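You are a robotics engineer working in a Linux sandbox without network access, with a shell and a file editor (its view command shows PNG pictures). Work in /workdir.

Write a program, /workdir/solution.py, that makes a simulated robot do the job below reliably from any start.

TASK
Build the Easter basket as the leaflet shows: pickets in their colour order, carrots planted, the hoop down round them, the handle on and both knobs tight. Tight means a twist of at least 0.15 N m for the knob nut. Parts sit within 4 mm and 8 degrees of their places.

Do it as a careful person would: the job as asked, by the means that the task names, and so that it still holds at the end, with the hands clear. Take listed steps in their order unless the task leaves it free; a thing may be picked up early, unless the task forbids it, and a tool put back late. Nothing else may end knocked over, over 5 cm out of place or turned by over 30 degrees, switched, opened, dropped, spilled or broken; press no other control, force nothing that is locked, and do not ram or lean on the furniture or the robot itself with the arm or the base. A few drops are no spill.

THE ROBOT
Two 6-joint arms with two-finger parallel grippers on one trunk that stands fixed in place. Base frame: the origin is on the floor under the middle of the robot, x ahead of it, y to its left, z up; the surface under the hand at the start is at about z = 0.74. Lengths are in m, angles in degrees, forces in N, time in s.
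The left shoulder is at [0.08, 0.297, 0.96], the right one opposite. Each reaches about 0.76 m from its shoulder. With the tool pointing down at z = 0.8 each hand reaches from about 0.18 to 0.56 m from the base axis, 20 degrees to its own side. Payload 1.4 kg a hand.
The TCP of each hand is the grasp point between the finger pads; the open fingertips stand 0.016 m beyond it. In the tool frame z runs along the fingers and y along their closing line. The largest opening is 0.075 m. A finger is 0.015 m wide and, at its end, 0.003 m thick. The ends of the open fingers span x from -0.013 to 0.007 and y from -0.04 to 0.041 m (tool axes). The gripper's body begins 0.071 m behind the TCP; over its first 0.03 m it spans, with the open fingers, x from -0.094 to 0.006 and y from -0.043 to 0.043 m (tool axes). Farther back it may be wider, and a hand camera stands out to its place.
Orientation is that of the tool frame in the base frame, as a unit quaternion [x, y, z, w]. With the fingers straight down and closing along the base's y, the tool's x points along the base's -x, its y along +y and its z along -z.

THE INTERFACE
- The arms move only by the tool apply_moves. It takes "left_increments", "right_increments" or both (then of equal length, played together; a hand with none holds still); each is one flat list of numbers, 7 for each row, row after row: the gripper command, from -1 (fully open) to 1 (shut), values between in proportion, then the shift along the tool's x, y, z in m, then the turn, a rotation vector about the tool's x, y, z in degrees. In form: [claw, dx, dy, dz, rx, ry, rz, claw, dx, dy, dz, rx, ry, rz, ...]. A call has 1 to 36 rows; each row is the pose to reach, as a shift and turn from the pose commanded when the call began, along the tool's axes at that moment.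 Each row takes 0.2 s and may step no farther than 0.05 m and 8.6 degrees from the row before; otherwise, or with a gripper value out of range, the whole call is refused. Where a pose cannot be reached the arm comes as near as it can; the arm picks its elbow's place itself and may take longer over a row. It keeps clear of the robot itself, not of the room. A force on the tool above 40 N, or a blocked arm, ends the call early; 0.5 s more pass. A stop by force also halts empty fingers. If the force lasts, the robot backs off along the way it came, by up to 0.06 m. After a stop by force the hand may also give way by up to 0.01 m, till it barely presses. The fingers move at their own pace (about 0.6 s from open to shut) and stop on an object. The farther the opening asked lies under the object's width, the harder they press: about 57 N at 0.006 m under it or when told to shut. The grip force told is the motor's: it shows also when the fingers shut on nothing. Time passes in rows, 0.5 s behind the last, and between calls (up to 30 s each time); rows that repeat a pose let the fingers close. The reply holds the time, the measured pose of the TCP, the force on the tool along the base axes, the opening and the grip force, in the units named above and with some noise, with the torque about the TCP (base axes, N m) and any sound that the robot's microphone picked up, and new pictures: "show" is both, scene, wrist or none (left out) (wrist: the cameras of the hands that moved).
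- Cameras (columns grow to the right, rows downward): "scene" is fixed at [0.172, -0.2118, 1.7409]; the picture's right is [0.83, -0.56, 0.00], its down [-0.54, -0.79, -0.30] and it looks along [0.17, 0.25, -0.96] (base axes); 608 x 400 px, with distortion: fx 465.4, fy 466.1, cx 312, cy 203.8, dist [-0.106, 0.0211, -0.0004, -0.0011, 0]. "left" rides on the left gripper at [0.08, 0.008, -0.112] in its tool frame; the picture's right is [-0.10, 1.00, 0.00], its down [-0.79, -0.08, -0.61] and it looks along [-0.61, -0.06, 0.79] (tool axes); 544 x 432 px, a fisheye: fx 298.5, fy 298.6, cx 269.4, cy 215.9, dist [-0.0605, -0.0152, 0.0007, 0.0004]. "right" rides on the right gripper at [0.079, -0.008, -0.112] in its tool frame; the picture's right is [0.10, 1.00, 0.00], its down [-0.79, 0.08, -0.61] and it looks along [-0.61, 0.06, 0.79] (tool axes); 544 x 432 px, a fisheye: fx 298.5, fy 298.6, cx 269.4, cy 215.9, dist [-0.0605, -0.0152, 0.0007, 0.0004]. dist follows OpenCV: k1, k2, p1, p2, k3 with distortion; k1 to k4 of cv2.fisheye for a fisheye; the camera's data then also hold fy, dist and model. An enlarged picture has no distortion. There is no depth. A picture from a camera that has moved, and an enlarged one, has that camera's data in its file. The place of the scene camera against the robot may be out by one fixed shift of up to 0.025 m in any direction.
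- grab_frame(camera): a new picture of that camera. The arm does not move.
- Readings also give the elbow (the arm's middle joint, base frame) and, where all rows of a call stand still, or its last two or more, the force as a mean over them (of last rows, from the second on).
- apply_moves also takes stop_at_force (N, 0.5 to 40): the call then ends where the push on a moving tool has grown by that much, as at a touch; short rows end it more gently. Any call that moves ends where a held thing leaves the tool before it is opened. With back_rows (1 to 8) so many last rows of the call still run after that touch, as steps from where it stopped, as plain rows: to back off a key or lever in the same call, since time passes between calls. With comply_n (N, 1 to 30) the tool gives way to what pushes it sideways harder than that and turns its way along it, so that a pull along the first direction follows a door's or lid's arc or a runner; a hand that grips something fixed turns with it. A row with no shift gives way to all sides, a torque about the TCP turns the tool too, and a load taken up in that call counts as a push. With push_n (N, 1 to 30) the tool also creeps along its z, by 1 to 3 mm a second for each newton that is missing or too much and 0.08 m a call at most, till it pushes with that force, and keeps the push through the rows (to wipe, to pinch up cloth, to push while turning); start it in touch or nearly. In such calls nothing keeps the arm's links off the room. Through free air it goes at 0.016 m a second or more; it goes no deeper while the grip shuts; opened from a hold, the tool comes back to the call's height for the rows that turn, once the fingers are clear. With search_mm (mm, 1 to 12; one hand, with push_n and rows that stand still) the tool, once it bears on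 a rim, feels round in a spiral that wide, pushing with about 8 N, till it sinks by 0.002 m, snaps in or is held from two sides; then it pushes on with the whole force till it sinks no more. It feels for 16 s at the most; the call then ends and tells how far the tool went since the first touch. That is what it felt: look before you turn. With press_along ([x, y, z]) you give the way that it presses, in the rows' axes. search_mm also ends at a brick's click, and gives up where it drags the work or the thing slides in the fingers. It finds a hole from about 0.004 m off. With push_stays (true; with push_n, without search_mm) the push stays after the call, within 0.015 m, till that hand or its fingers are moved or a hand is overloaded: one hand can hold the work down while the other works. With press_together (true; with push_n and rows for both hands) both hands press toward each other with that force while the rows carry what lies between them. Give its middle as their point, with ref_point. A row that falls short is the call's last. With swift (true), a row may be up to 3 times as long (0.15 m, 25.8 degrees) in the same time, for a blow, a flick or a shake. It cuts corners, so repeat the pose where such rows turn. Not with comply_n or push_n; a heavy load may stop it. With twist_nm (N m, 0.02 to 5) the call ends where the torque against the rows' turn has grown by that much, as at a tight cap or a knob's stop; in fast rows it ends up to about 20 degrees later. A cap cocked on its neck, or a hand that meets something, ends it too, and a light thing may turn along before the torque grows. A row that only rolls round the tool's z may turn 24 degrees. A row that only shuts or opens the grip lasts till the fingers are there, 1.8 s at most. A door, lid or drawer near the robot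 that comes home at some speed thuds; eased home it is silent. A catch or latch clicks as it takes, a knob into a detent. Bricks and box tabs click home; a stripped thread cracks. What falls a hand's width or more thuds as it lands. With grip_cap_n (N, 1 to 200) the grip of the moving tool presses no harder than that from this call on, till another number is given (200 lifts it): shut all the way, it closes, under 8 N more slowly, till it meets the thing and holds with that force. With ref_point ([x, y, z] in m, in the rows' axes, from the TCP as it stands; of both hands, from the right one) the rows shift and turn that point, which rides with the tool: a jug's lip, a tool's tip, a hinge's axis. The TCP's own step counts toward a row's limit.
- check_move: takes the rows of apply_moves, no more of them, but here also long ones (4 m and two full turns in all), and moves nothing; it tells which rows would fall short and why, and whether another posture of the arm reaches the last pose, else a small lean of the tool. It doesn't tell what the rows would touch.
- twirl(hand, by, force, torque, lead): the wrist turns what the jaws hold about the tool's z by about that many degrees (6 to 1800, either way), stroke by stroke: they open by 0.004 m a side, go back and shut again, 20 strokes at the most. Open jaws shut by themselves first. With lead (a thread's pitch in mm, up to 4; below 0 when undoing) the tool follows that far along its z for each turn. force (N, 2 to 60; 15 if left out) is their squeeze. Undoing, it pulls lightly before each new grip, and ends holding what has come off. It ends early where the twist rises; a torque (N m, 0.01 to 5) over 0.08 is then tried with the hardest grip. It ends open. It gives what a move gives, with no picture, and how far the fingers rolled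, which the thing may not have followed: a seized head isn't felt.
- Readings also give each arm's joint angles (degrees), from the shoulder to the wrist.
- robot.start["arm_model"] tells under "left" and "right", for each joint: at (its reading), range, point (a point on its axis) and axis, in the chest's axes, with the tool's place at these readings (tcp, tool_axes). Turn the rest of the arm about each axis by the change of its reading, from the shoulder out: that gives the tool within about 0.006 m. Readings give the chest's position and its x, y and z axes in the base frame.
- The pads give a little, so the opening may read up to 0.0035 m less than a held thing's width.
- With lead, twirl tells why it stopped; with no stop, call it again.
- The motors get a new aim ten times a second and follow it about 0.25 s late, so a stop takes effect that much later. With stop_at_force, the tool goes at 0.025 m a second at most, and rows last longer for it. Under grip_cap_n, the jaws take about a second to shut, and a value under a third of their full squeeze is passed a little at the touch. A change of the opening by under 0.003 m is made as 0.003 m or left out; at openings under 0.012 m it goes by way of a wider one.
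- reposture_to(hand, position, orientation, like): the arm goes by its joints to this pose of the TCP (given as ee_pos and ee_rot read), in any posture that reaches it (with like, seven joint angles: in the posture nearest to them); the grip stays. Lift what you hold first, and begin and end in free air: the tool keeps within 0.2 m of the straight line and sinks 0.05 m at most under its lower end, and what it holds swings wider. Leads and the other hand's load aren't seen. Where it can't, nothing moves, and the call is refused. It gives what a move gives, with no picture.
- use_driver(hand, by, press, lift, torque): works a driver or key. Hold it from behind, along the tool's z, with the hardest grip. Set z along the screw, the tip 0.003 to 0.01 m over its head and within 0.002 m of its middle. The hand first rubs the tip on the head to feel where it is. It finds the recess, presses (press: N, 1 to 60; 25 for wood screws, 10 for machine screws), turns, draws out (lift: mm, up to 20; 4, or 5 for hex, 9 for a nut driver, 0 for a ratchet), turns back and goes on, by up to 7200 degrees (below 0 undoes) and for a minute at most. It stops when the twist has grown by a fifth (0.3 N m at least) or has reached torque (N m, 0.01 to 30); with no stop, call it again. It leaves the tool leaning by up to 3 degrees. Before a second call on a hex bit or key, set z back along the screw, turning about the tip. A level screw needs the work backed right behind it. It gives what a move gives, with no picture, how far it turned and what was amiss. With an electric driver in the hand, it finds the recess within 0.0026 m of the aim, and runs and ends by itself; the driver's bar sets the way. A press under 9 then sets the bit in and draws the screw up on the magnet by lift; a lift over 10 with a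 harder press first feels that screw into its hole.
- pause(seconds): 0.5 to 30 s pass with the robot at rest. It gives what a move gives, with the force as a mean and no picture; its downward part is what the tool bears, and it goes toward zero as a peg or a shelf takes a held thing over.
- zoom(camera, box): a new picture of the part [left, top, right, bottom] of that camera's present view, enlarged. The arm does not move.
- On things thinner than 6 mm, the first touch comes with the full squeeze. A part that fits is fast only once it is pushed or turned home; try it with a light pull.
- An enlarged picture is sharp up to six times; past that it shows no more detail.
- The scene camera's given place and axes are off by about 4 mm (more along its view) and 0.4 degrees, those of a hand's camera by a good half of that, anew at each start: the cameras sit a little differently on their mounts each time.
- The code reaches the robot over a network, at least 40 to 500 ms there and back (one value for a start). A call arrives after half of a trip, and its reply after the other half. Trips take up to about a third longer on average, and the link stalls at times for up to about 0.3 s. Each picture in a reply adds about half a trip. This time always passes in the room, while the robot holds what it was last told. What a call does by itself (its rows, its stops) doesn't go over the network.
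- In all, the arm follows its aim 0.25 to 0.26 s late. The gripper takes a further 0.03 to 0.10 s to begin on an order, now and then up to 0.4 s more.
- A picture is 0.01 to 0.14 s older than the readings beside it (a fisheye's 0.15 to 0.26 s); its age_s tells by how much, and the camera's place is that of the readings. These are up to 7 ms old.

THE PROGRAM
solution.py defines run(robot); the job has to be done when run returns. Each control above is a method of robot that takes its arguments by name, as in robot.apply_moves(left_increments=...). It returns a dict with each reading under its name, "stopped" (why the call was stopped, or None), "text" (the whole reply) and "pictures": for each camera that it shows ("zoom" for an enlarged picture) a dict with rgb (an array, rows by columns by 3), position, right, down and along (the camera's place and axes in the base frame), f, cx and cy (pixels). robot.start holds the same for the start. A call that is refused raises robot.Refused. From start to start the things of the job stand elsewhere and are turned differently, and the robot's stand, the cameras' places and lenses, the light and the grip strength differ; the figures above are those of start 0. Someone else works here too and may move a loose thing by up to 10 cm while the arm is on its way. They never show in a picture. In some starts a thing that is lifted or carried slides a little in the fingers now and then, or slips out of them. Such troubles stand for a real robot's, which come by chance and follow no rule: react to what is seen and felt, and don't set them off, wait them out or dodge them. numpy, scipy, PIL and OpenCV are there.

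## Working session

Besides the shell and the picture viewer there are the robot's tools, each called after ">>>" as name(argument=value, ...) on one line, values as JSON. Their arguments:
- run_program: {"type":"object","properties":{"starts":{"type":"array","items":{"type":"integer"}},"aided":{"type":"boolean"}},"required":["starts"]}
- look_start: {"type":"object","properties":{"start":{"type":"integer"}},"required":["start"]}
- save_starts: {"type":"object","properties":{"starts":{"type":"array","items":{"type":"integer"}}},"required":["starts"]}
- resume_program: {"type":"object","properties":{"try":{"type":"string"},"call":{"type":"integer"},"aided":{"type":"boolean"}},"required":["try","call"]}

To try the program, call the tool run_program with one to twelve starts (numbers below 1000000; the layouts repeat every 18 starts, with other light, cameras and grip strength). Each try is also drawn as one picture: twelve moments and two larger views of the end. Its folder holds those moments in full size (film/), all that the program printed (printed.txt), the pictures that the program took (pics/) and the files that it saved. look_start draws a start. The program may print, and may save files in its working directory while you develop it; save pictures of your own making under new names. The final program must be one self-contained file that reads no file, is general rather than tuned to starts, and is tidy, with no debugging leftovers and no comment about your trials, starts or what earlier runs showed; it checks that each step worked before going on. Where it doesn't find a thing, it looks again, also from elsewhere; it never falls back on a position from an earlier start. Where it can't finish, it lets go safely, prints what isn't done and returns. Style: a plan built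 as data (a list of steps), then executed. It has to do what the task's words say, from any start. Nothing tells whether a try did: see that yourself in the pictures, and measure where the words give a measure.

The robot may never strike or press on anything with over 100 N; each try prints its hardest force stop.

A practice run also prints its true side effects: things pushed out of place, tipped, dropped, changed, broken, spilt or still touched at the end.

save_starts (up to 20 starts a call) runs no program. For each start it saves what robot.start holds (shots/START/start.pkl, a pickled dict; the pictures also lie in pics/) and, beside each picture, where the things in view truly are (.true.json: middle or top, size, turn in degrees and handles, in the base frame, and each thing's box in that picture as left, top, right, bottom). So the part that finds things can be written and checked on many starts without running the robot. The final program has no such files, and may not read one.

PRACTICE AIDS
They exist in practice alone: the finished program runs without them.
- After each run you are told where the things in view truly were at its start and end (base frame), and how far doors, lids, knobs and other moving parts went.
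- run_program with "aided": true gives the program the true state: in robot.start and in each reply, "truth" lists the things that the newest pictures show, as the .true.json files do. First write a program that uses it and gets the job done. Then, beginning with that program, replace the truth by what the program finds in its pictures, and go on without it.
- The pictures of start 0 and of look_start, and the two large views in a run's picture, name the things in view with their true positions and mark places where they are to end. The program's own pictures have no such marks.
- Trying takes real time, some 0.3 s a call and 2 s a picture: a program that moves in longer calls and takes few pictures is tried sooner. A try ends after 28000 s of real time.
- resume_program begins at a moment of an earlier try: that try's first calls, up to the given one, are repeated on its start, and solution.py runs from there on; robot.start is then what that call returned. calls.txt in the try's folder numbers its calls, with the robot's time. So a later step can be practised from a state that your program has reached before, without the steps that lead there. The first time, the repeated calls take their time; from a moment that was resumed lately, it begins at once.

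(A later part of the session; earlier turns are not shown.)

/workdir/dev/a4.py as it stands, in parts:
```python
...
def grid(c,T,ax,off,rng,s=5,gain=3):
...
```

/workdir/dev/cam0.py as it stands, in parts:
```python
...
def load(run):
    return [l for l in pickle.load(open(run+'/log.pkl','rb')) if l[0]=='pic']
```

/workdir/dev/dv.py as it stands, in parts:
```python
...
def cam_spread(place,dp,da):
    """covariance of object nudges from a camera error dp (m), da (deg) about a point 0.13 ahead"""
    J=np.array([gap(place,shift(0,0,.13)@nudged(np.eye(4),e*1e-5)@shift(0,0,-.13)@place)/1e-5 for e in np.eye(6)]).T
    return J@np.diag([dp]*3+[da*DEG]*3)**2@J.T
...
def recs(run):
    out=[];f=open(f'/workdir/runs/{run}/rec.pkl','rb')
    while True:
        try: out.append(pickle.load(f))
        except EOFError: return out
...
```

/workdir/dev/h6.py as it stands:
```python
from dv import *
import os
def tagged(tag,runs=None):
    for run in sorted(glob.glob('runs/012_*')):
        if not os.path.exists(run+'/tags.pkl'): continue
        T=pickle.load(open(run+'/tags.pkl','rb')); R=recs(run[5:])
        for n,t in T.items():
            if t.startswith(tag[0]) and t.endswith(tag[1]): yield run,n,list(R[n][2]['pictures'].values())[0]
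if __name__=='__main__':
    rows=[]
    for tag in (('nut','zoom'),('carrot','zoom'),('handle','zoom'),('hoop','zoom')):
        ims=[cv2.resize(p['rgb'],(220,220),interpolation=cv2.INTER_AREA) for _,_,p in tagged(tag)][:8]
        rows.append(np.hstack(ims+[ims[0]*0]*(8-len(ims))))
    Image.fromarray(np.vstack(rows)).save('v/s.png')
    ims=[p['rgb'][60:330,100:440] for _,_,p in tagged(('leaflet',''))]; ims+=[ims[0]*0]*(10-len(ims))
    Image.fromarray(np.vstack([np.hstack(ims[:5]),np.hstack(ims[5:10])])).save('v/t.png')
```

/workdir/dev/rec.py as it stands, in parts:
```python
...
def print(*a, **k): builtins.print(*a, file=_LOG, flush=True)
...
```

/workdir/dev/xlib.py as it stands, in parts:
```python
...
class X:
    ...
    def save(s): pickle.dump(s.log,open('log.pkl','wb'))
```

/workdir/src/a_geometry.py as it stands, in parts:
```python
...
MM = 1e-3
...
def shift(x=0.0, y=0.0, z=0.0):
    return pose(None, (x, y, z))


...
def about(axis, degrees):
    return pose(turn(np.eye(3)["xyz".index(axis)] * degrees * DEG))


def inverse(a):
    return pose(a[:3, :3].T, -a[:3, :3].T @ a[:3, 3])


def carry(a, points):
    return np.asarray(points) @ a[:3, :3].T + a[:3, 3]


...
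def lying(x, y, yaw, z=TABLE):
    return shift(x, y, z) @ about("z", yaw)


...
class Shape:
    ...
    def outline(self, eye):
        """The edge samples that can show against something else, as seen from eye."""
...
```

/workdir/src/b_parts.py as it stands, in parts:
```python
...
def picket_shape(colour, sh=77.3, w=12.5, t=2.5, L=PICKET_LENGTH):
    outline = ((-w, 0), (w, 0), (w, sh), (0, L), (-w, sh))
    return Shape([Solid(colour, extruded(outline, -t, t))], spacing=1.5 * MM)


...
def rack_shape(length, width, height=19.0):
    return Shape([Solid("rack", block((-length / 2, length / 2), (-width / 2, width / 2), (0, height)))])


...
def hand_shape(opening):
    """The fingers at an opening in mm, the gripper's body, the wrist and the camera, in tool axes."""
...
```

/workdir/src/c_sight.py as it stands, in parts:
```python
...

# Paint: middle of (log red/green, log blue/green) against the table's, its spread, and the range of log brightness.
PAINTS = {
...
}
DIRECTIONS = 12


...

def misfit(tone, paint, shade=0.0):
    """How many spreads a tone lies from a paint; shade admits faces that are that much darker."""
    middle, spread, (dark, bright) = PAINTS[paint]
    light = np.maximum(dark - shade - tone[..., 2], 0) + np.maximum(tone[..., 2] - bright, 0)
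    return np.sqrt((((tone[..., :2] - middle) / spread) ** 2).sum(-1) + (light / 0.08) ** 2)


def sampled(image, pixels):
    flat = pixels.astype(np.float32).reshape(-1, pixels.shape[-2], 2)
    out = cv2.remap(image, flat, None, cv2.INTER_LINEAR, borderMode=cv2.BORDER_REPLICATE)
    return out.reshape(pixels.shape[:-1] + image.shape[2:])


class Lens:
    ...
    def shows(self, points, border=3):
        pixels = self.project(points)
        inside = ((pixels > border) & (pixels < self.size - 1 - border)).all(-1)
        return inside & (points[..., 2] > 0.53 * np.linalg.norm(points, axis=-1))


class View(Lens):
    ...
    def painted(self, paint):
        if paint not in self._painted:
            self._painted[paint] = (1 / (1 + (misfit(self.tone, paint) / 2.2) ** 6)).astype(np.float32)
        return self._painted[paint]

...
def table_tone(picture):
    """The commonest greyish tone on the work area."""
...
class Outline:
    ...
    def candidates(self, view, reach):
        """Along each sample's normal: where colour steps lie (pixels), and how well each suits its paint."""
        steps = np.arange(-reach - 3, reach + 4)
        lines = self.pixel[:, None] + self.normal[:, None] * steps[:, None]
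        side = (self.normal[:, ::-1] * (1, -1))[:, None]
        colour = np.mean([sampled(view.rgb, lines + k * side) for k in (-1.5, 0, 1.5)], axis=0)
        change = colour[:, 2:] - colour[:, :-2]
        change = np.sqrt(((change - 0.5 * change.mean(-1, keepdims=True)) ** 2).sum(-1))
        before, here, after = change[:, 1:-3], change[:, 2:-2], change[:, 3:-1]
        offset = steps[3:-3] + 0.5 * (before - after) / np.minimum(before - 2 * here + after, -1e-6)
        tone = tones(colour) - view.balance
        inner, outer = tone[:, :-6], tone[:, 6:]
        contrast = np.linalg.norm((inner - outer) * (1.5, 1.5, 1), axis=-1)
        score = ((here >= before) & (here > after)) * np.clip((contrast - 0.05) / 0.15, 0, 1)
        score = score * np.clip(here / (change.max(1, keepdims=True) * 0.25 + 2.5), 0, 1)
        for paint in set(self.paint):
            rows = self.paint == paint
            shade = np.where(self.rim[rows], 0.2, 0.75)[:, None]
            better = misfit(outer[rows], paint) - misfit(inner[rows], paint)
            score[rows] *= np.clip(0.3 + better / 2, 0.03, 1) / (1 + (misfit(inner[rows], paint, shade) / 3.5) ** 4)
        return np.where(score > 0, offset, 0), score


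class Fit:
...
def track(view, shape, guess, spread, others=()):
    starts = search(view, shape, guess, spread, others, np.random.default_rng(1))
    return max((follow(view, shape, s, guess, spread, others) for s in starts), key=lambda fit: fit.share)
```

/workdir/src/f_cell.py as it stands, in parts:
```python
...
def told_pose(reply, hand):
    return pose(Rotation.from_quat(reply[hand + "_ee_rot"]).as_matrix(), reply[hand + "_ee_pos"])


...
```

View /workdir/v/t.png

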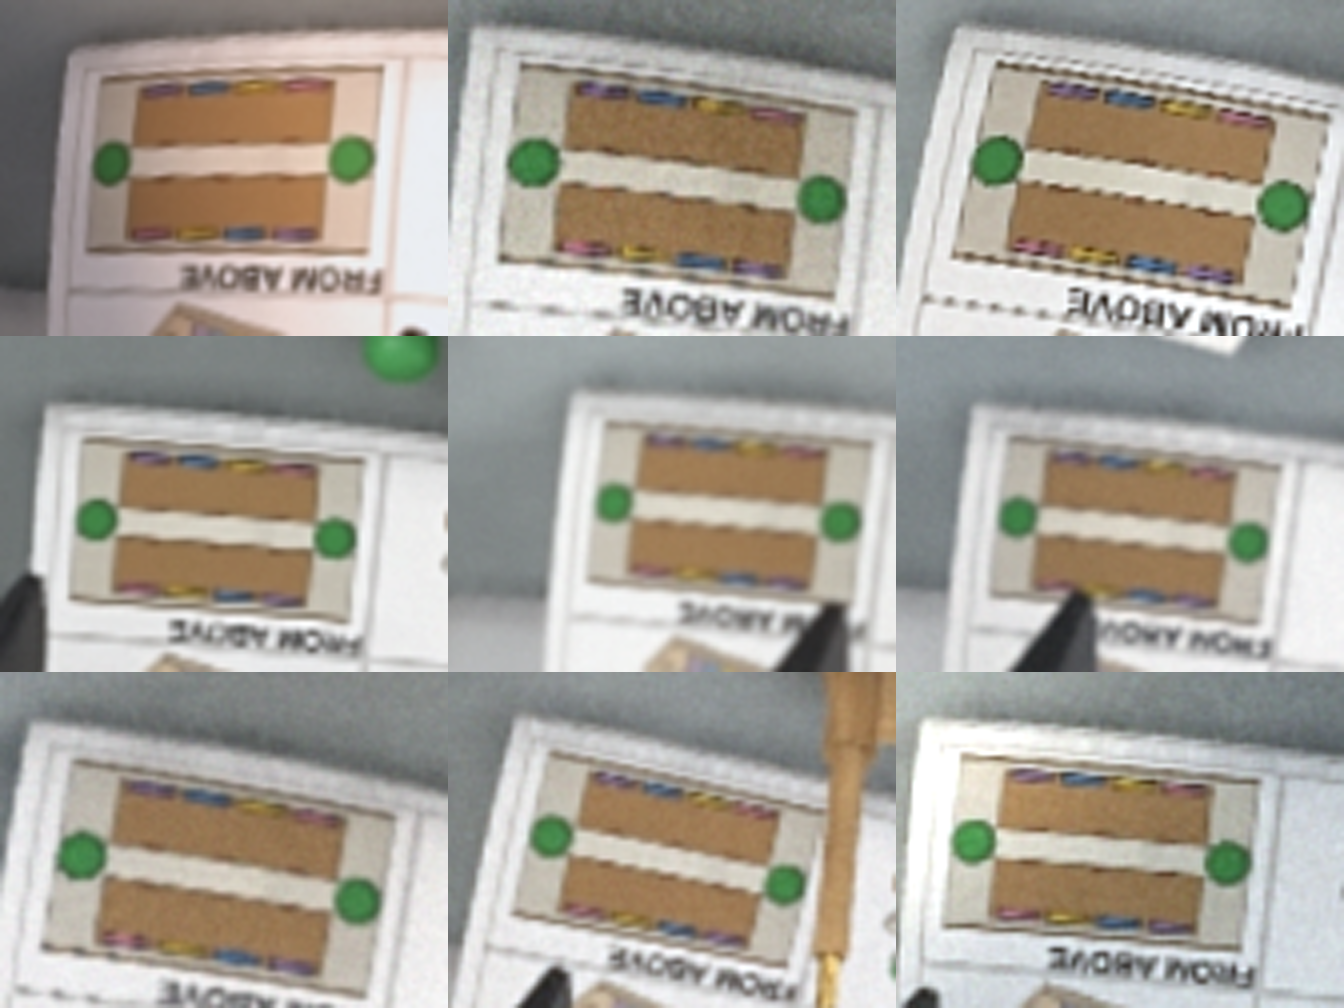

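```bash
cd /workdir && cat dev/x4.py | head -45; python3 - <<'EOF'
import pickle
T=pickle.load(open('runs/012_start19/tags.pkl','rb'));print(T)
EOF
python3 -c "
import json
for t in json.load(open('shots/1/pics/000_scene.true.json'))['things'][:30]: print(t)
" | cut -c1-230 | head -30
```

```text
def run(robot):
    s = start_no(); cell, th = setup(robot, s % 18); robot = cell.robot
    H = cell.hands; tags = {}
    def pic(h, tag, pts=None):
        v = cell.view(h.name, pts); tags[robot.n] = tag; pickle.dump(tags, open('tags.pkl', 'wb')); return v
    R = H['right']; R.travel(PARK['right'])
    for name, side in (('left', 1), ('right', -1)):
        h = H[name]
        for x, y, yaw, tilt in ((.30, .23, 0, -8), (.28, .05, -15, -10), (.42, .12, -10, 12)):
            h.travel(shift(x, side * y, .97) @ grasp_frame(side * yaw, tilt)); v = pic(h, 'lookout'); cell.measure_fingers(v)
            for n in ('base', 'rack', 'crack', 'hoop'): cell.measure(v, th[n])
        if name == 'right':
            b = th['base'].pose()[:3, 3]; h.travel(shift(.42, -.15, .97) @ grasp_frame(10, 35)); pic(h, 'leaflet'); 
        for n in ('nut0', 'nut1', 'handle', 'hoop', 'carrot1', 'lilac4', 'base'):
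            t = th[n]; top = box_of(t)[:, 2].max(); p = t.pose()[:3, 3]
            if (p[1] > -.03) != (name == 'left'): continue
            out = np.degrees(np.arctan2(*(p - SHOULDER_AT[name])[[1, 0]]))
            for tilt in (5, 15, 25, 35, 45):
                T = shift(p[0], p[1], top) @ grasp_frame(out + 20, tilt) @ shift(z=-.035)
                if h.slack(T) > 4 and h.body(40).clearance(T, cell.cloud(h)) > .012:
                    try: h.travel(T, 40)
                    except Trouble: continue
                    pic(h, n); pic(h, n + ' zoom', box_of(t)); break
        h.travel(PARK[name], 75)
    if s == 36:
        h = H['right']
        for yaw, tilt in ((0, 0), (0, -20), (0, 20), (80, 0), (-60, 0)):
            for z in (.76, .85, .97):
                line = ''
                for y in (-.4, -.3, -.2, -.1, 0, .1):
                    best = None
                    for x in (.27, .24, .21, .18, .15):
                        T = shift(x, y, z) @ grasp_frame(yaw, tilt)
                        if slack_of('right', T) < 1: continue
                        g = gap(h.aim, T); mid = gap(h.aim, shift(.33, -.25, .92) @ grasp_frame(yaw, tilt))
                        r = robot.r.check_move(right_increments=[float(v) for v in (-1, *mid[:3], *mid[3:] / DEG, -1, *g[:3], *g[3:] / DEG)])
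                        if 'every row is in reach' not in r['text']: best = '%s!' % x; last = r; break
                        best = x
                    line += '%8s' % best
                print(yaw, tilt, z, line)
        print(last)
{3: 'lookout', 5: 'lookout', 7: 'lookout', 9: 'carrot1', 10: 'carrot1 zoom', 12: 'lilac4', 13: 'lilac4 zoom', 16: 'lookout', 18: 'lookout', 20: 'lookout', 22: 'leaflet', 24: 'nut0', 25: 'nut0 zoom', 27: 'nut1', 28: 'nut1 zoom', 30: 'handle', 31: 'handle zoom', 33: 'hoop', 34: 'hoop zoom', 36: 'base', 37: 'base zoom'}
{'name': 'basket base', 'centre': [0.449, -0.079, 0.816], 'size': [0.184, 0.108, 0.152], 'yaw': -141.0, 'tilt': 0, 'foot_top_z': [0.74, 0.892], 'box': [281, 160, 371, 269]}
{'name': 'pink picket', 'centre': [0.477, 0.19, 0.791], 'size': [0.025, 0.005, 0.091], 'yaw': -95.0, 'tilt': 0, 'foot_top_z': [0.746, 0.837], 'box': [304, 148, 308, 178]}
{'name': 'yellow picket', 'centre': [0.428, 0.142, 0.791], 'size': [0.025, 0.005, 0.091], 'yaw': -95.0, 'tilt': 0, 'foot_top_z': [0.746, 0.837], 'box': [290, 158, 294, 189]}
{'name': 'blue picket', 'centre': [0.389, 0.197, 0.791], 'size': [0.025, 0.005, 0.091], 'yaw': -95.0, 'tilt': 0, 'foot_top_z': [0.746, 0.837], 'box': [270, 151, 274, 181]}
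{'name': 'lilac picket', 'centre': [0.52, 0.186, 0.791], 'size': [0.025, 0.005, 0.091], 'yaw': -95.0, 'tilt': 0, 'foot_top_z': [0.746, 0.837], 'box': [320, 147, 325, 177]}
{'name': 'lilac picket', 'centre': [0.472, 0.138, 0.791], 'size': [0.025, 0.005, 0.091], 'yaw': -95.0, 'tilt': 0, 'foot_top_z': [0.746, 0.837], 'box': [308, 156, 311, 187]}
{'name': 'blue picket', 'centre': [0.433, 0.194, 0.791], 'size': [0.025, 0.005, 0.091], 'yaw': -95.0, 'tilt': 0, 'foot_top_z': [0.746, 0.837], 'box': [287, 150, 291, 180]}
{'name': 'yellow picket', 'centre': [0.384, 0.146, 0.791], 'size': [0.025, 0.005, 0.091], 'yaw': -95.0, 'tilt': 0, 'foot_top_z': [0.746, 0.837], 'box': [273, 159, 276, 190]}
{'name': 'pink picket', 'centre': [0.516, 0.134, 0.791], 'size': [0.025, 0.005, 0.091], 'yaw': -95.0, 'tilt': 0, 'foot_top_z': [0.746, 0.837], 'box': [324, 155, 329, 185]}
{'name': 'felt carrot', 'centre': [0.269, 0.158, 0.798], 'size': [0.023, 0.023, 0.103], 'yaw': -92.0, 'tilt': 0, 'foot_top_z': [0.746, 0.849], 'box': [221, 157, 231, 178]}
{'name': 'felt carrot', 'centre': [0.267, 0.102, 0.798], 'size': [0.023, 0.023, 0.103], 'yaw': -92.0, 'tilt': 0, 'foot_top_z': [0.746, 0.849], 'box': [223, 166, 233, 190]}
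{'name': 'felt carrot', 'centre': [0.264, 0.047, 0.798], 'size': [0.023, 0.023, 0.103], 'yaw': -92.0, 'tilt': 0, 'foot_top_z': [0.746, 0.849], 'box': [224, 177, 235, 215]}
{'name': 'basket hoop', 'centre': [0.456, -0.267, 0.747], 'size': [0.184, 0.103, 0.014], 'yaw': -11.0, 'tilt': 0, 'foot_top_z': [0.74, 0.754], 'box': [310, 267, 424, 318]}
{'name': 'basket handle', 'centre': [0.295, -0.088, 0.757], 'size': [0.184, 0.018, 0.034], 'yaw': -88.0, 'tilt': 0, 'foot_top_z': [0.74, 0.774], 'box': [243, 226, 272, 281]}
{'name': 'knob nut', 'centre': [0.236, -0.224, 0.752], 'size': [0.027, 0.027, 0.023], 'yaw': -138.0, 'tilt': 0, 'foot_top_z': [0.74, 0.763], 'box': [229, 290, 245, 307]}
{'name': 'knob nut', 'centre': [0.351, -0.377, 0.752], 'size': [0.027, 0.027, 0.023], 'yaw': -172.0, 'tilt': 0, 'foot_top_z': [0.74, 0.763], 'box': [318, 339, 337, 359]}
```

```bash
cd /workdir && cat > dev/ts.py <<'EOF'
from h6 import *
RACK = list(zip([(x, y) for x in (-66, -22, 22, 66) for y in (-26, 26)], ("yellow", "blue", "yellow", "blue", "lilac", "pink", "pink", "lilac")))
def truth(s):
    T={}
    for f in glob.glob(f'/workdir/shots/{s%18}/pics/*.true.json'):
        for t in json.load(open(f))['things']: T[t['name'],tuple(t['centre'])]=t
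    g=lambda n:[t for k,t in T.items() if k[0].endswith(n)]
    o={n:lying(*g(n)[0]['centre'][:2],g(n)[0]['yaw']) for n in ('base','hoop','handle')}
    for i,t in enumerate(g('nut')): o['nut%d'%i]=lying(*t['centre'][:2],t['yaw'])
    P=g('picket'); o['rack']=lying(*np.mean([t['centre'][:2] for t in P],0),P[0]['yaw']+90)
    for i,((x,y),c) in enumerate(RACK): o['%s%d'%(c,i)]=o['rack']@shift(x*MM,y*MM,6*MM)@about('z',90)
    P=g('carrot'); o['crack']=lying(*np.mean([t['centre'][:2] for t in P],0),P[0]['yaw'])
    for i,x in enumerate((-56,0,56)): o['carrot%d'%i]=o['crack']@shift(x*MM,0,6*MM)
    return o
def shape_of(n):
    k=n.rstrip('0123456789')
    return {'base':base_shape,'hoop':hoop_shape,'handle':handle_shape,'nut':nut_shape,'carrot':carrot_shape,'rack':lambda:rack_shape(170,100),'crack':lambda:rack_shape(160,48,18)}.get(k,lambda:picket_shape(k))()
def dataset():
    if os.path.exists('dev/ds.pkl'): return pickle.load(open('dev/ds.pkl','rb'))
    D=[]
    for run in sorted(glob.glob('runs/012_*')):
        if not os.path.exists(run+'/tags.pkl'): continue
        T=pickle.load(open(run+'/tags.pkl','rb')); R=recs(run[5:]); s=int(run.split('start')[1])
        bal={c:table_tone(p) for c,p in R[0][2]['pictures'].items()}
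        for n,t in T.items():
            cam=R[n][1]['camera']; last=[r for m,k,r in R[:n] if cam+'_width' in r][-1]
            D.append(dict(s=s,n=n,tag=t,cam=cam,pic=list(R[n][2]['pictures'].values())[0],bal=bal[cam],w=last[cam+'_width']/MM,tool=told_pose(last,cam)))
    pickle.dump(D,open('dev/ds.pkl','wb')); return D
if __name__=='__main__':
    D=dataset(); rows=[]
    for tag in ('nut','carrot'):
        ims=[cv2.resize(d['pic']['rgb'],(330,330),interpolation=cv2.INTER_AREA) for d in D if d['tag'].startswith(tag) and 'zoom' in d['tag']][:10]
        ims+=[ims[0]*0]*(10-len(ims)); rows+=[np.hstack(ims[:5])]+([np.hstack(ims[5:])] if tag=='carrot' else [])
    Image.fromarray(np.vstack(rows)).save('v/s.png')
EOF
python3 dev/ts.py
```

```text
(no output)
```

View /workdir/v/s.png

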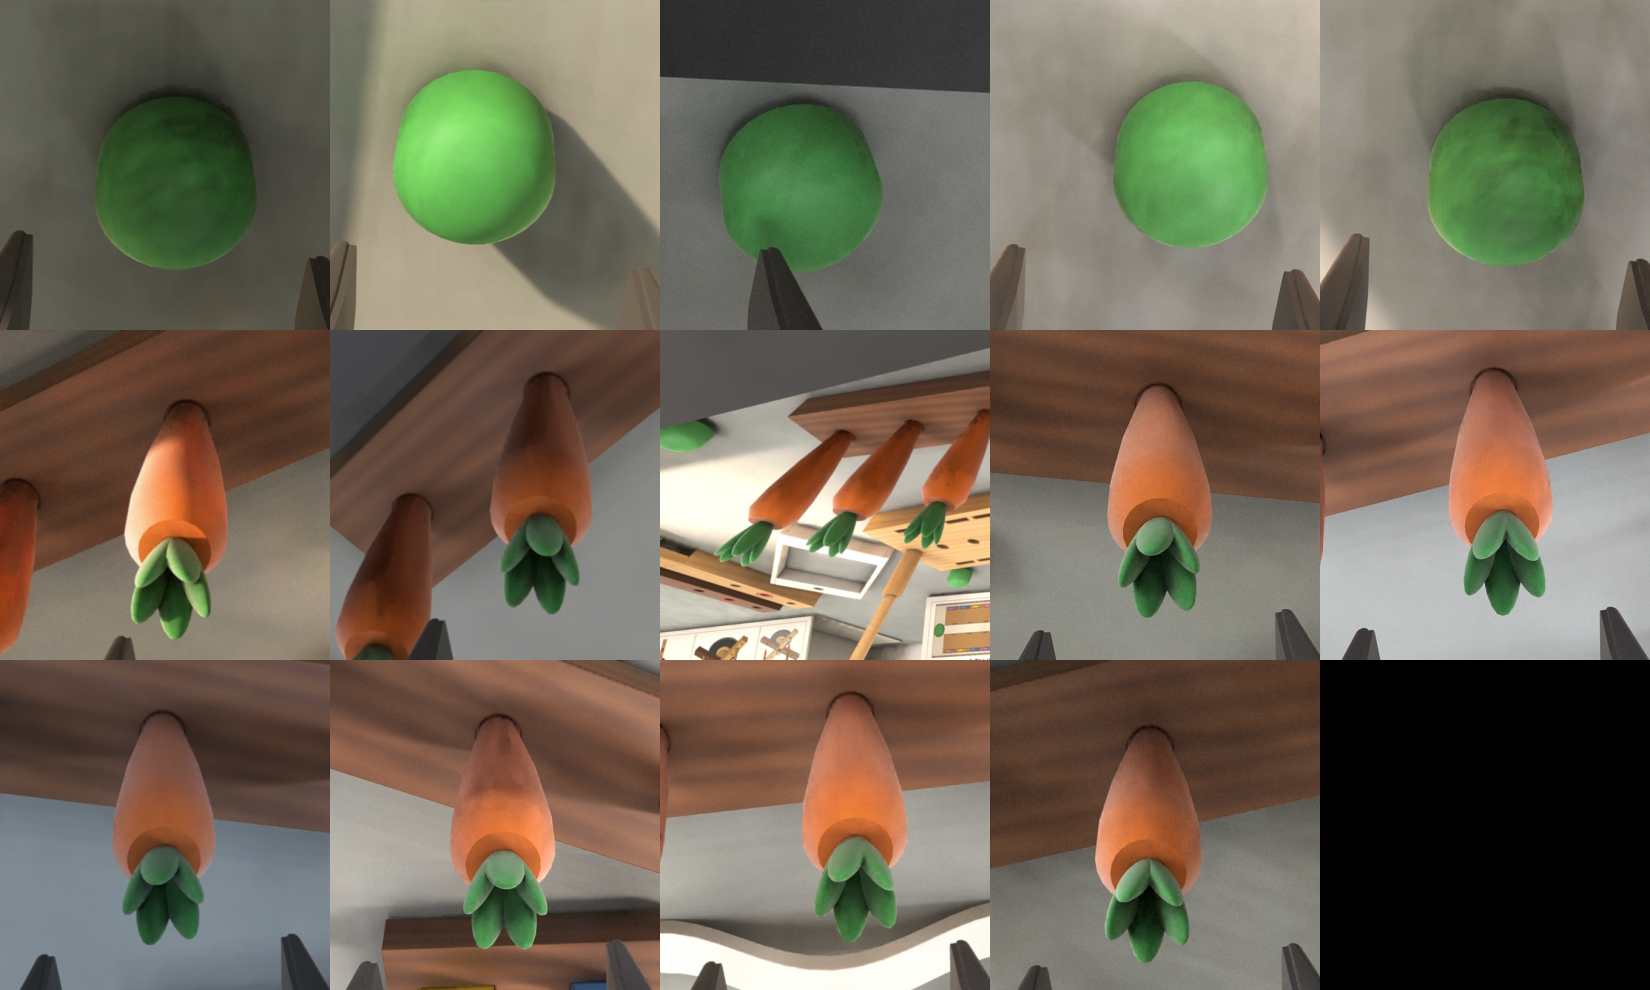

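```bash
cd /workdir && cat > dev/t1.py <<'EOF'
from ts import *
def case(d,name):
    T=truth(d['s']); v=View(d['cam'],d['pic'],d['bal']); back=inverse(v.told); g=back@T[name]
    oth=[(hand_shape(round(d['w'])),back@d['tool'],False)]
    for n,p in T.items():
        if n!=name and np.linalg.norm(p[:2,3]-T[name][:2,3])<.2: oth.append((SH[n],inverse(T[name])@p,True))
    return v,g,cam_spread(g,.006,3),oth
SH={n:shape_of(n) for n in truth(0)}
def allfits(kinds):
    for d in dataset():
        names=[d['tag'].split()[0]] if d['tag'] not in('lookout','leaflet') else ['base','hoop','handle','rack','crack']
        for name in names:
            if name.rstrip('0123456789') not in kinds or (d['s'],name)==(22,'handle'): continue
            v,g,sp,oth=case(d,name)
            if not v.shows(carry(g,SH[name].middle),50): continue
            f=track(v,SH[name],g,sp,oth)
            if f.count>30 and f.seen>.3: yield d,name,v,f
if __name__=='__main__':
    import matplotlib; matplotlib.use('Agg'); import matplotlib.pyplot as plt
    P={}
    for d,name,v,f in allfits(('base','hoop','handle','rack','crack','nut','carrot','lilac')):
        if f.share<.4: continue
        o=f.outline; t=sampled(v.tone,(o.pixel-3*o.normal)[None])[0]
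        for p in set(o.paint): P.setdefault(p,[]).append(t[o.paint==p][::4])
    fig,ax=plt.subplots(1,2,figsize=(16,8))
    for p,t in P.items():
        t=np.vstack(t); ax[0].plot(t[:,0],t[:,1],'.',ms=1.5,label=p); ax[1].plot(t[:,0],t[:,2],'.',ms=1.5); print(p,len(t),np.percentile(t,[5,25,50,75,95],axis=0).T.round(2).tolist())
    ax[0].legend(markerscale=8); ax[0].grid(); ax[1].grid(); plt.tight_layout(); plt.savefig('v/s.png',dpi=80)
EOF
time python3 dev/t1.py
```

```text
Traceback (most recent call last):
  File "/workdir/dev/t1.py", line 19, in <module>
    import matplotlib; matplotlib.use('Agg'); import matplotlib.pyplot as plt
    ^^^^^^^^^^^^^^^^^
ModuleNotFoundError: No module named 'matplotlib'

real	0m0.789s
user	0m0.887s
sys	0m0.067s
```

```bash
cd /workdir && python3 - <<'EOF'
s=open('dev/t1.py').read()
i=s.index("if __name__")
s=s[:i]+'''if __name__=='__main__':
    P={}
    for d,name,v,f in allfits(('base','hoop','handle','rack','crack','nut','carrot','lilac')):
        if f.share<.4: continue
        o=f.outline; t=sampled(v.tone,(o.pixel-3*o.normal)[None])[0]
        for p in set(o.paint): P.setdefault(p,[]).append(t[o.paint==p][::2])
    im=np.full((600,1200,3),255,np.uint8)
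    col=dict(wood=(200,150,0),brass=(0,0,0),rack=(120,40,20),carrot=(255,90,0),green=(0,160,0),lilac=(150,0,255),white=(0,120,255))
    for g in np.arange(-1,1.01,.2):
        x=int(300+g*280); im[:,x]=im[:,x+600]=200; im[x]=200
    for p,t in P.items():
        t=np.vstack(t); print(p,len(t),np.percentile(t,[5,25,50,75,95],axis=0).T.round(2).tolist())
        for a,b,c in t:
            cv2.circle(im,(int(300+a*280),int(300-b*280)),0,col[p]); cv2.circle(im,(int(900+a*280),int(300-c*280*.5)),0,col[p])
    Image.fromarray(im).save('v/s.png')
'''
open('dev/t1.py','w').write(s)
EOF
time python3 dev/t1.py
```

```text
brass 1000 [[0.12, 0.18, 0.21, 0.23, 0.26], [-0.61, -0.51, -0.45, -0.38, -0.2], [-0.34, -0.07, 0.05, 0.2, 0.41]]
wood 11886 [[0.21, 0.23, 0.25, 0.26, 0.29], [-0.4, -0.35, -0.33, -0.31, -0.28], [-0.44, -0.04, 0.1, 0.21, 0.45]]
white 13660 [[0.01, 0.04, 0.05, 0.06, 0.07], [-0.06, -0.04, -0.02, -0.01, 0.01], [-0.11, 0.27, 0.42, 0.54, 0.74]]
rack 4785 [[0.2, 0.26, 0.3, 0.34, 0.39], [-0.3, -0.21, -0.16, -0.12, -0.05], [-1.16, -0.86, -0.59, -0.4, -0.14]]
carrot 551 [[0.31, 0.4, 0.45, 0.53, 0.6], [-0.48, -0.3, -0.22, -0.16, -0.12], [-0.96, -0.53, -0.21, 0.06, 0.41]]
lilac 848 [[0.2, 0.22, 0.24, 0.25, 0.28], [0.32, 0.36, 0.38, 0.39, 0.42], [-0.52, -0.19, 0.03, 0.26, 0.56]]
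green 1191 [[-0.6, -0.54, -0.49, -0.4, -0.09], [-0.57, -0.53, -0.49, -0.43, -0.1], [-0.99, -0.69, -0.5, -0.23, 0.04]]
real	0m46.998s
user	0m46.318s
sys	0m0.471s
```

View /workdir/v/s.png

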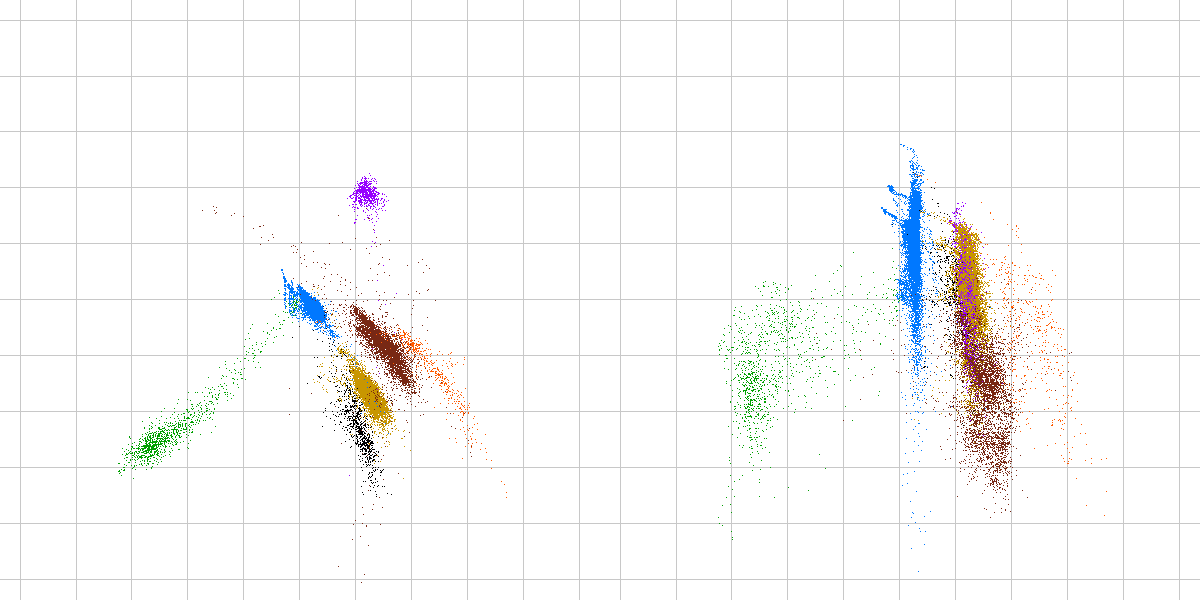

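```bash
cd /workdir && python3 - <<'EOF'
s=open('src/c_sight.py').read()
a=s.index("# Paint: middle"); b=s.index("DIRECTIONS = 12")
s=s[:a]+'''# A paint is a stretch in (log red/green, log blue/green) against the table's, its spread, and a range of log brightness.
PAINTS = {
    "wood": ((0.21, -0.28), (0.30, -0.42), 0.04, (-0.6, 1.1)),
    "brass": ((0.16, -0.35), (0.28, -0.80), 0.07, (-0.9, 1.2)),
    "rack": ((0.22, -0.06), (0.40, -0.30), 0.04, (-1.4, 0.2)),
    "carrot": ((0.44, -0.16), (0.72, -0.70), 0.06, (-1.2, 0.9)),
    "green": ((-0.35, -0.40), (-0.62, -0.55), 0.13, (-1.4, 0.8)),
    "blue": ((-0.32, 0.26), (-0.48, 0.42), 0.09, (-0.9, 1.0)),
    "yellow": ((0.14, -0.75), (0.26, -1.35), 0.08, (-0.9, 1.0)),
    "pink": ((0.40, 0.22), (0.53, 0.12), 0.065, (-0.9, 1.0)),
    "lilac": ((0.20, 0.42), (0.29, 0.31), 0.06, (-0.9, 1.0)),
    "white": ((0.01, 0.01), (0.09, -0.08), 0.035, (-0.2, 2.0)),
    "finger": ((0.0, 0.06), (0.12, -0.08), 0.07, (-2.5, -0.3)),
}
'''+s[b:]
a=s.index("def misfit"); b=s.index("def sampled")
s=s[:a]+'''def misfit(tone, paint, shade=0.0):
    """How many spreads a tone lies from a paint; shade admits faces that are that much darker."""
    (u, v), (u1, v1), spread, (dark, bright) = PAINTS[paint]
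    x, y, light = tone[..., 0] - u, tone[..., 1] - v, tone[..., 2]
    part = np.clip((x * (u1 - u) + y * (v1 - v)) / ((u1 - u) ** 2 + (v1 - v) ** 2), 0, 1)
    light = np.maximum(dark - shade - light, 0) + np.maximum(light - bright, 0)
    return np.sqrt(((x - part * (u1 - u)) ** 2 + (y - part * (v1 - v)) ** 2) / spread ** 2 + (light / 0.1) ** 2)


'''+s[b:]
s=s.replace('''            self._painted[paint] = (1 / (1 + (misfit(self.tone, paint) / 2.2) ** 6)).astype(np.float32)
''','''            mask = 1 / (1 + (misfit(self.tone, paint) / 2.2) ** 6)
            if paint == "white":
                light = cv2.GaussianBlur(self.tone[..., 2], (0, 0), 1.0)
                size = int(self.focal[0] * (0.06 if self.camera == "scene" else 0.3))
                around = cv2.morphologyEx(light, cv2.MORPH_OPEN, np.ones((size, size), np.uint8))
                mask = mask * np.clip((light - np.maximum(around, -0.15) - 0.14) / 0.16, 0, 1)
            self._painted[paint] = mask.astype(np.float32)
''')
s=s.replace('''            shade = np.where(self.rim[rows], 0.2, 0.75)[:, None]
            better = misfit(outer[rows], paint) - misfit(inner[rows], paint)
            score[rows] *= np.clip(0.3 + better / 2, 0.03, 1) / (1 + (misfit(inner[rows], paint, shade) / 3.5) ** 4)
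''','''            better = misfit(outer[rows], paint) - misfit(inner[rows], paint)
            brighter = (inner[rows, :, 2] - outer[rows, :, 2]) * np.where(self.rim[rows], 10, BRIGHTER.get(paint, 0))[:, None]
            suits = np.clip(0.5 + np.clip(better / 2, -1, 1.5) + np.clip(brighter, -0.4, 0.5), 0.03, 1)
            score[rows] *= suits / (1 + (misfit(inner[rows], paint, 0.6) / 3.5) ** 4)
''')
s=s.replace("DIRECTIONS = 12\n",'BRIGHTER = {"white": 4, "finger": -2}\nDIRECTIONS = 12\n')
open('src/c_sight.py','w').write(s)
EOF
cat > dev/t2.py <<'EOF'
from t1 import *
kinds=sys.argv[1].split(','); S={}; bad=[]
for d,name,v,f in allfits(kinds):
    S.setdefault((name.rstrip('0123456789'),'zoom' if 'zoom' in d['tag'] else d['tag'][:4]),[]).append(f.share); bad.append((f.share,d,name,v,f))
for k,s in sorted(S.items()): print(k,len(s),np.percentile(s,[0,10,30,50]).round(2))
bad.sort(key=lambda b:b[0]); ims=[]
for sh,d,name,v,f in bad[:8]:
    im=np.clip(v.rgb*1.2,0,255).astype(np.uint8)
    for p,l in zip(f.outline.pixel,f.like.max(1)): cv2.circle(im,tuple((p*16).round().astype(int).tolist()),14,(0,255,0) if l>.4 else (255,0,0),-1,cv2.LINE_AA,4)
    im=cv2.resize(im,(450,400),interpolation=cv2.INTER_AREA); cv2.putText(im,'%d/%d %s %.2f'%(d['s'],d['n'],name,sh),(5,20),0,.6,(255,255,0),2); ims.append(im)
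Image.fromarray(np.vstack([np.hstack(ims[:4]),np.hstack(ims[4:8])])).save('v/s.png')
EOF
time python3 dev/t2.py base,hoop,handle,rack,crack,lilac
```

```text
Still running in the background as job /tmp/bash_jobs.1000/55d6fef1f9e2 (pid 3139).
```

View /workdir/v/s.png

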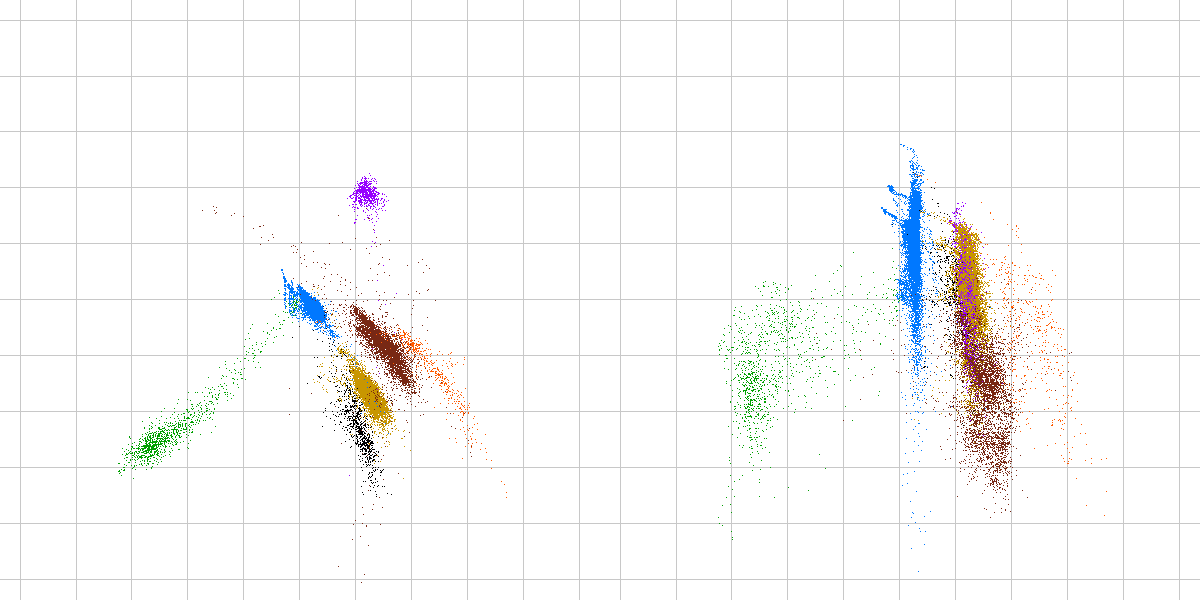

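```bash
ps aux --sort=-%mem | head -5 | cut -c1-200; free -m; cat /tmp/bash_jobs.1000/55d6fef1f9e2/stdout /tmp/bash_jobs.1000/55d6fef1f9e2/stderr
```

```text
USER       PID %CPU %MEM    VSZ   RSS TTY      STAT START   TIME COMMAND
root         1  0.3  0.3  65404 13164 ?        S<Ll 13:10   0:22 /process_api --firecracker-init --addr 0.0.0.0:2024 --max-ws-buffer-size 32768 --block-local-connections --log-vsock-port 5002 --contro
agent     3176  7.6  0.1   7112  4212 ?        R    14:49   0:00 ps aux --sort=-%mem
agent      443  0.0  0.0   5948  1228 ?        Ss   13:10   0:00 bash /dev/fd/3
               total        used        free      shared  buff/cache   available
Mem:            3984         419        3667          13          43        3565
Swap:              0           0           0
bash: line 153:  3143 Killed                     python3 dev/t2.py base,hoop,handle,rack,crack,lilac

real	13m30.089s
user	0m29.032s
sys	4m1.750s
```

```bash
cd /workdir && cat > dev/t2.py <<'EOF'
from t1 import *
kinds=sys.argv[1].split(','); S={}; bad=[]
for d,name,v,f in allfits(kinds):
    S.setdefault((name.rstrip('0123456789'),'zoom' if 'zoom' in d['tag'] else d['tag'][:4]),[]).append(f.share)
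    im=np.clip(v.rgb*1.2,0,255).astype(np.uint8)
    for p,l in zip(f.outline.pixel,f.like.max(1)): cv2.circle(im,tuple((p*16).round().astype(int).tolist()),14,(0,255,0) if l>.4 else (255,0,0),-1,cv2.LINE_AA,4)
    im=cv2.resize(im,(450,400),interpolation=cv2.INTER_AREA); cv2.putText(im,'%d/%d %s %.2f'%(d['s'],d['n'],name,f.share),(5,20),0,.6,(255,255,0),2); bad.append((f.share,im))
for k,s in sorted(S.items()): print(k,len(s),np.percentile(s,[0,10,30,50]).round(2))
bad.sort(key=lambda b:b[0]); ims=[b[1] for b in bad[:8]]
Image.fromarray(np.vstack([np.hstack(ims[:4]),np.hstack(ims[4:8])])).save('v/s.png')
EOF
echo 'import resource; resource.setrlimit(resource.RLIMIT_AS,(3<<30,3<<30))' >> dev/dv.py
python3 -c "
import pickle
D=pickle.load(open('dev/ds.pkl','rb'));print({d['pic']['rgb'].shape for d in D}, len(D))"
time timeout 300 python3 dev/t2.py base,hoop,handle,rack,crack,lilac
```

```text
{(432, 544, 3), (544, 544, 3)} 190
('base', 'base') 9 [0.97 0.98 0.98 0.98]
('base', 'leaf') 6 [0.91 0.91 0.93 0.94]
('base', 'look') 39 [0.82 0.89 0.94 0.98]
('base', 'zoom') 9 [0.92 0.96 0.97 0.98]
('crack', 'look') 38 [0.88 0.92 0.98 1.  ]
('handle', 'hand') 8 [0.   0.58 0.85 0.92]
('handle', 'leaf') 1 [0.88 0.88 0.88 0.88]
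('handle', 'look') 32 [0.4  0.85 0.92 0.97]
('handle', 'zoom') 8 [0.   0.5  0.74 0.88]
('hoop', 'hoop') 9 [0.53 0.83 0.92 0.95]
('hoop', 'leaf') 2 [0.71 0.72 0.74 0.77]
('hoop', 'look') 43 [0.27 0.52 0.65 0.76]
('hoop', 'zoom') 9 [0.64 0.66 0.8  0.97]
('lilac', 'lila') 8 [0.91 0.94 0.98 1.  ]
('lilac', 'zoom') 8 [0.95 0.98 0.99 0.99]
('rack', 'leaf') 7 [0.81 0.81 0.84 0.86]
('rack', 'look') 39 [0.7  0.83 0.9  0.93]
real	0m41.273s
user	0m39.635s
sys	0m1.163s
```

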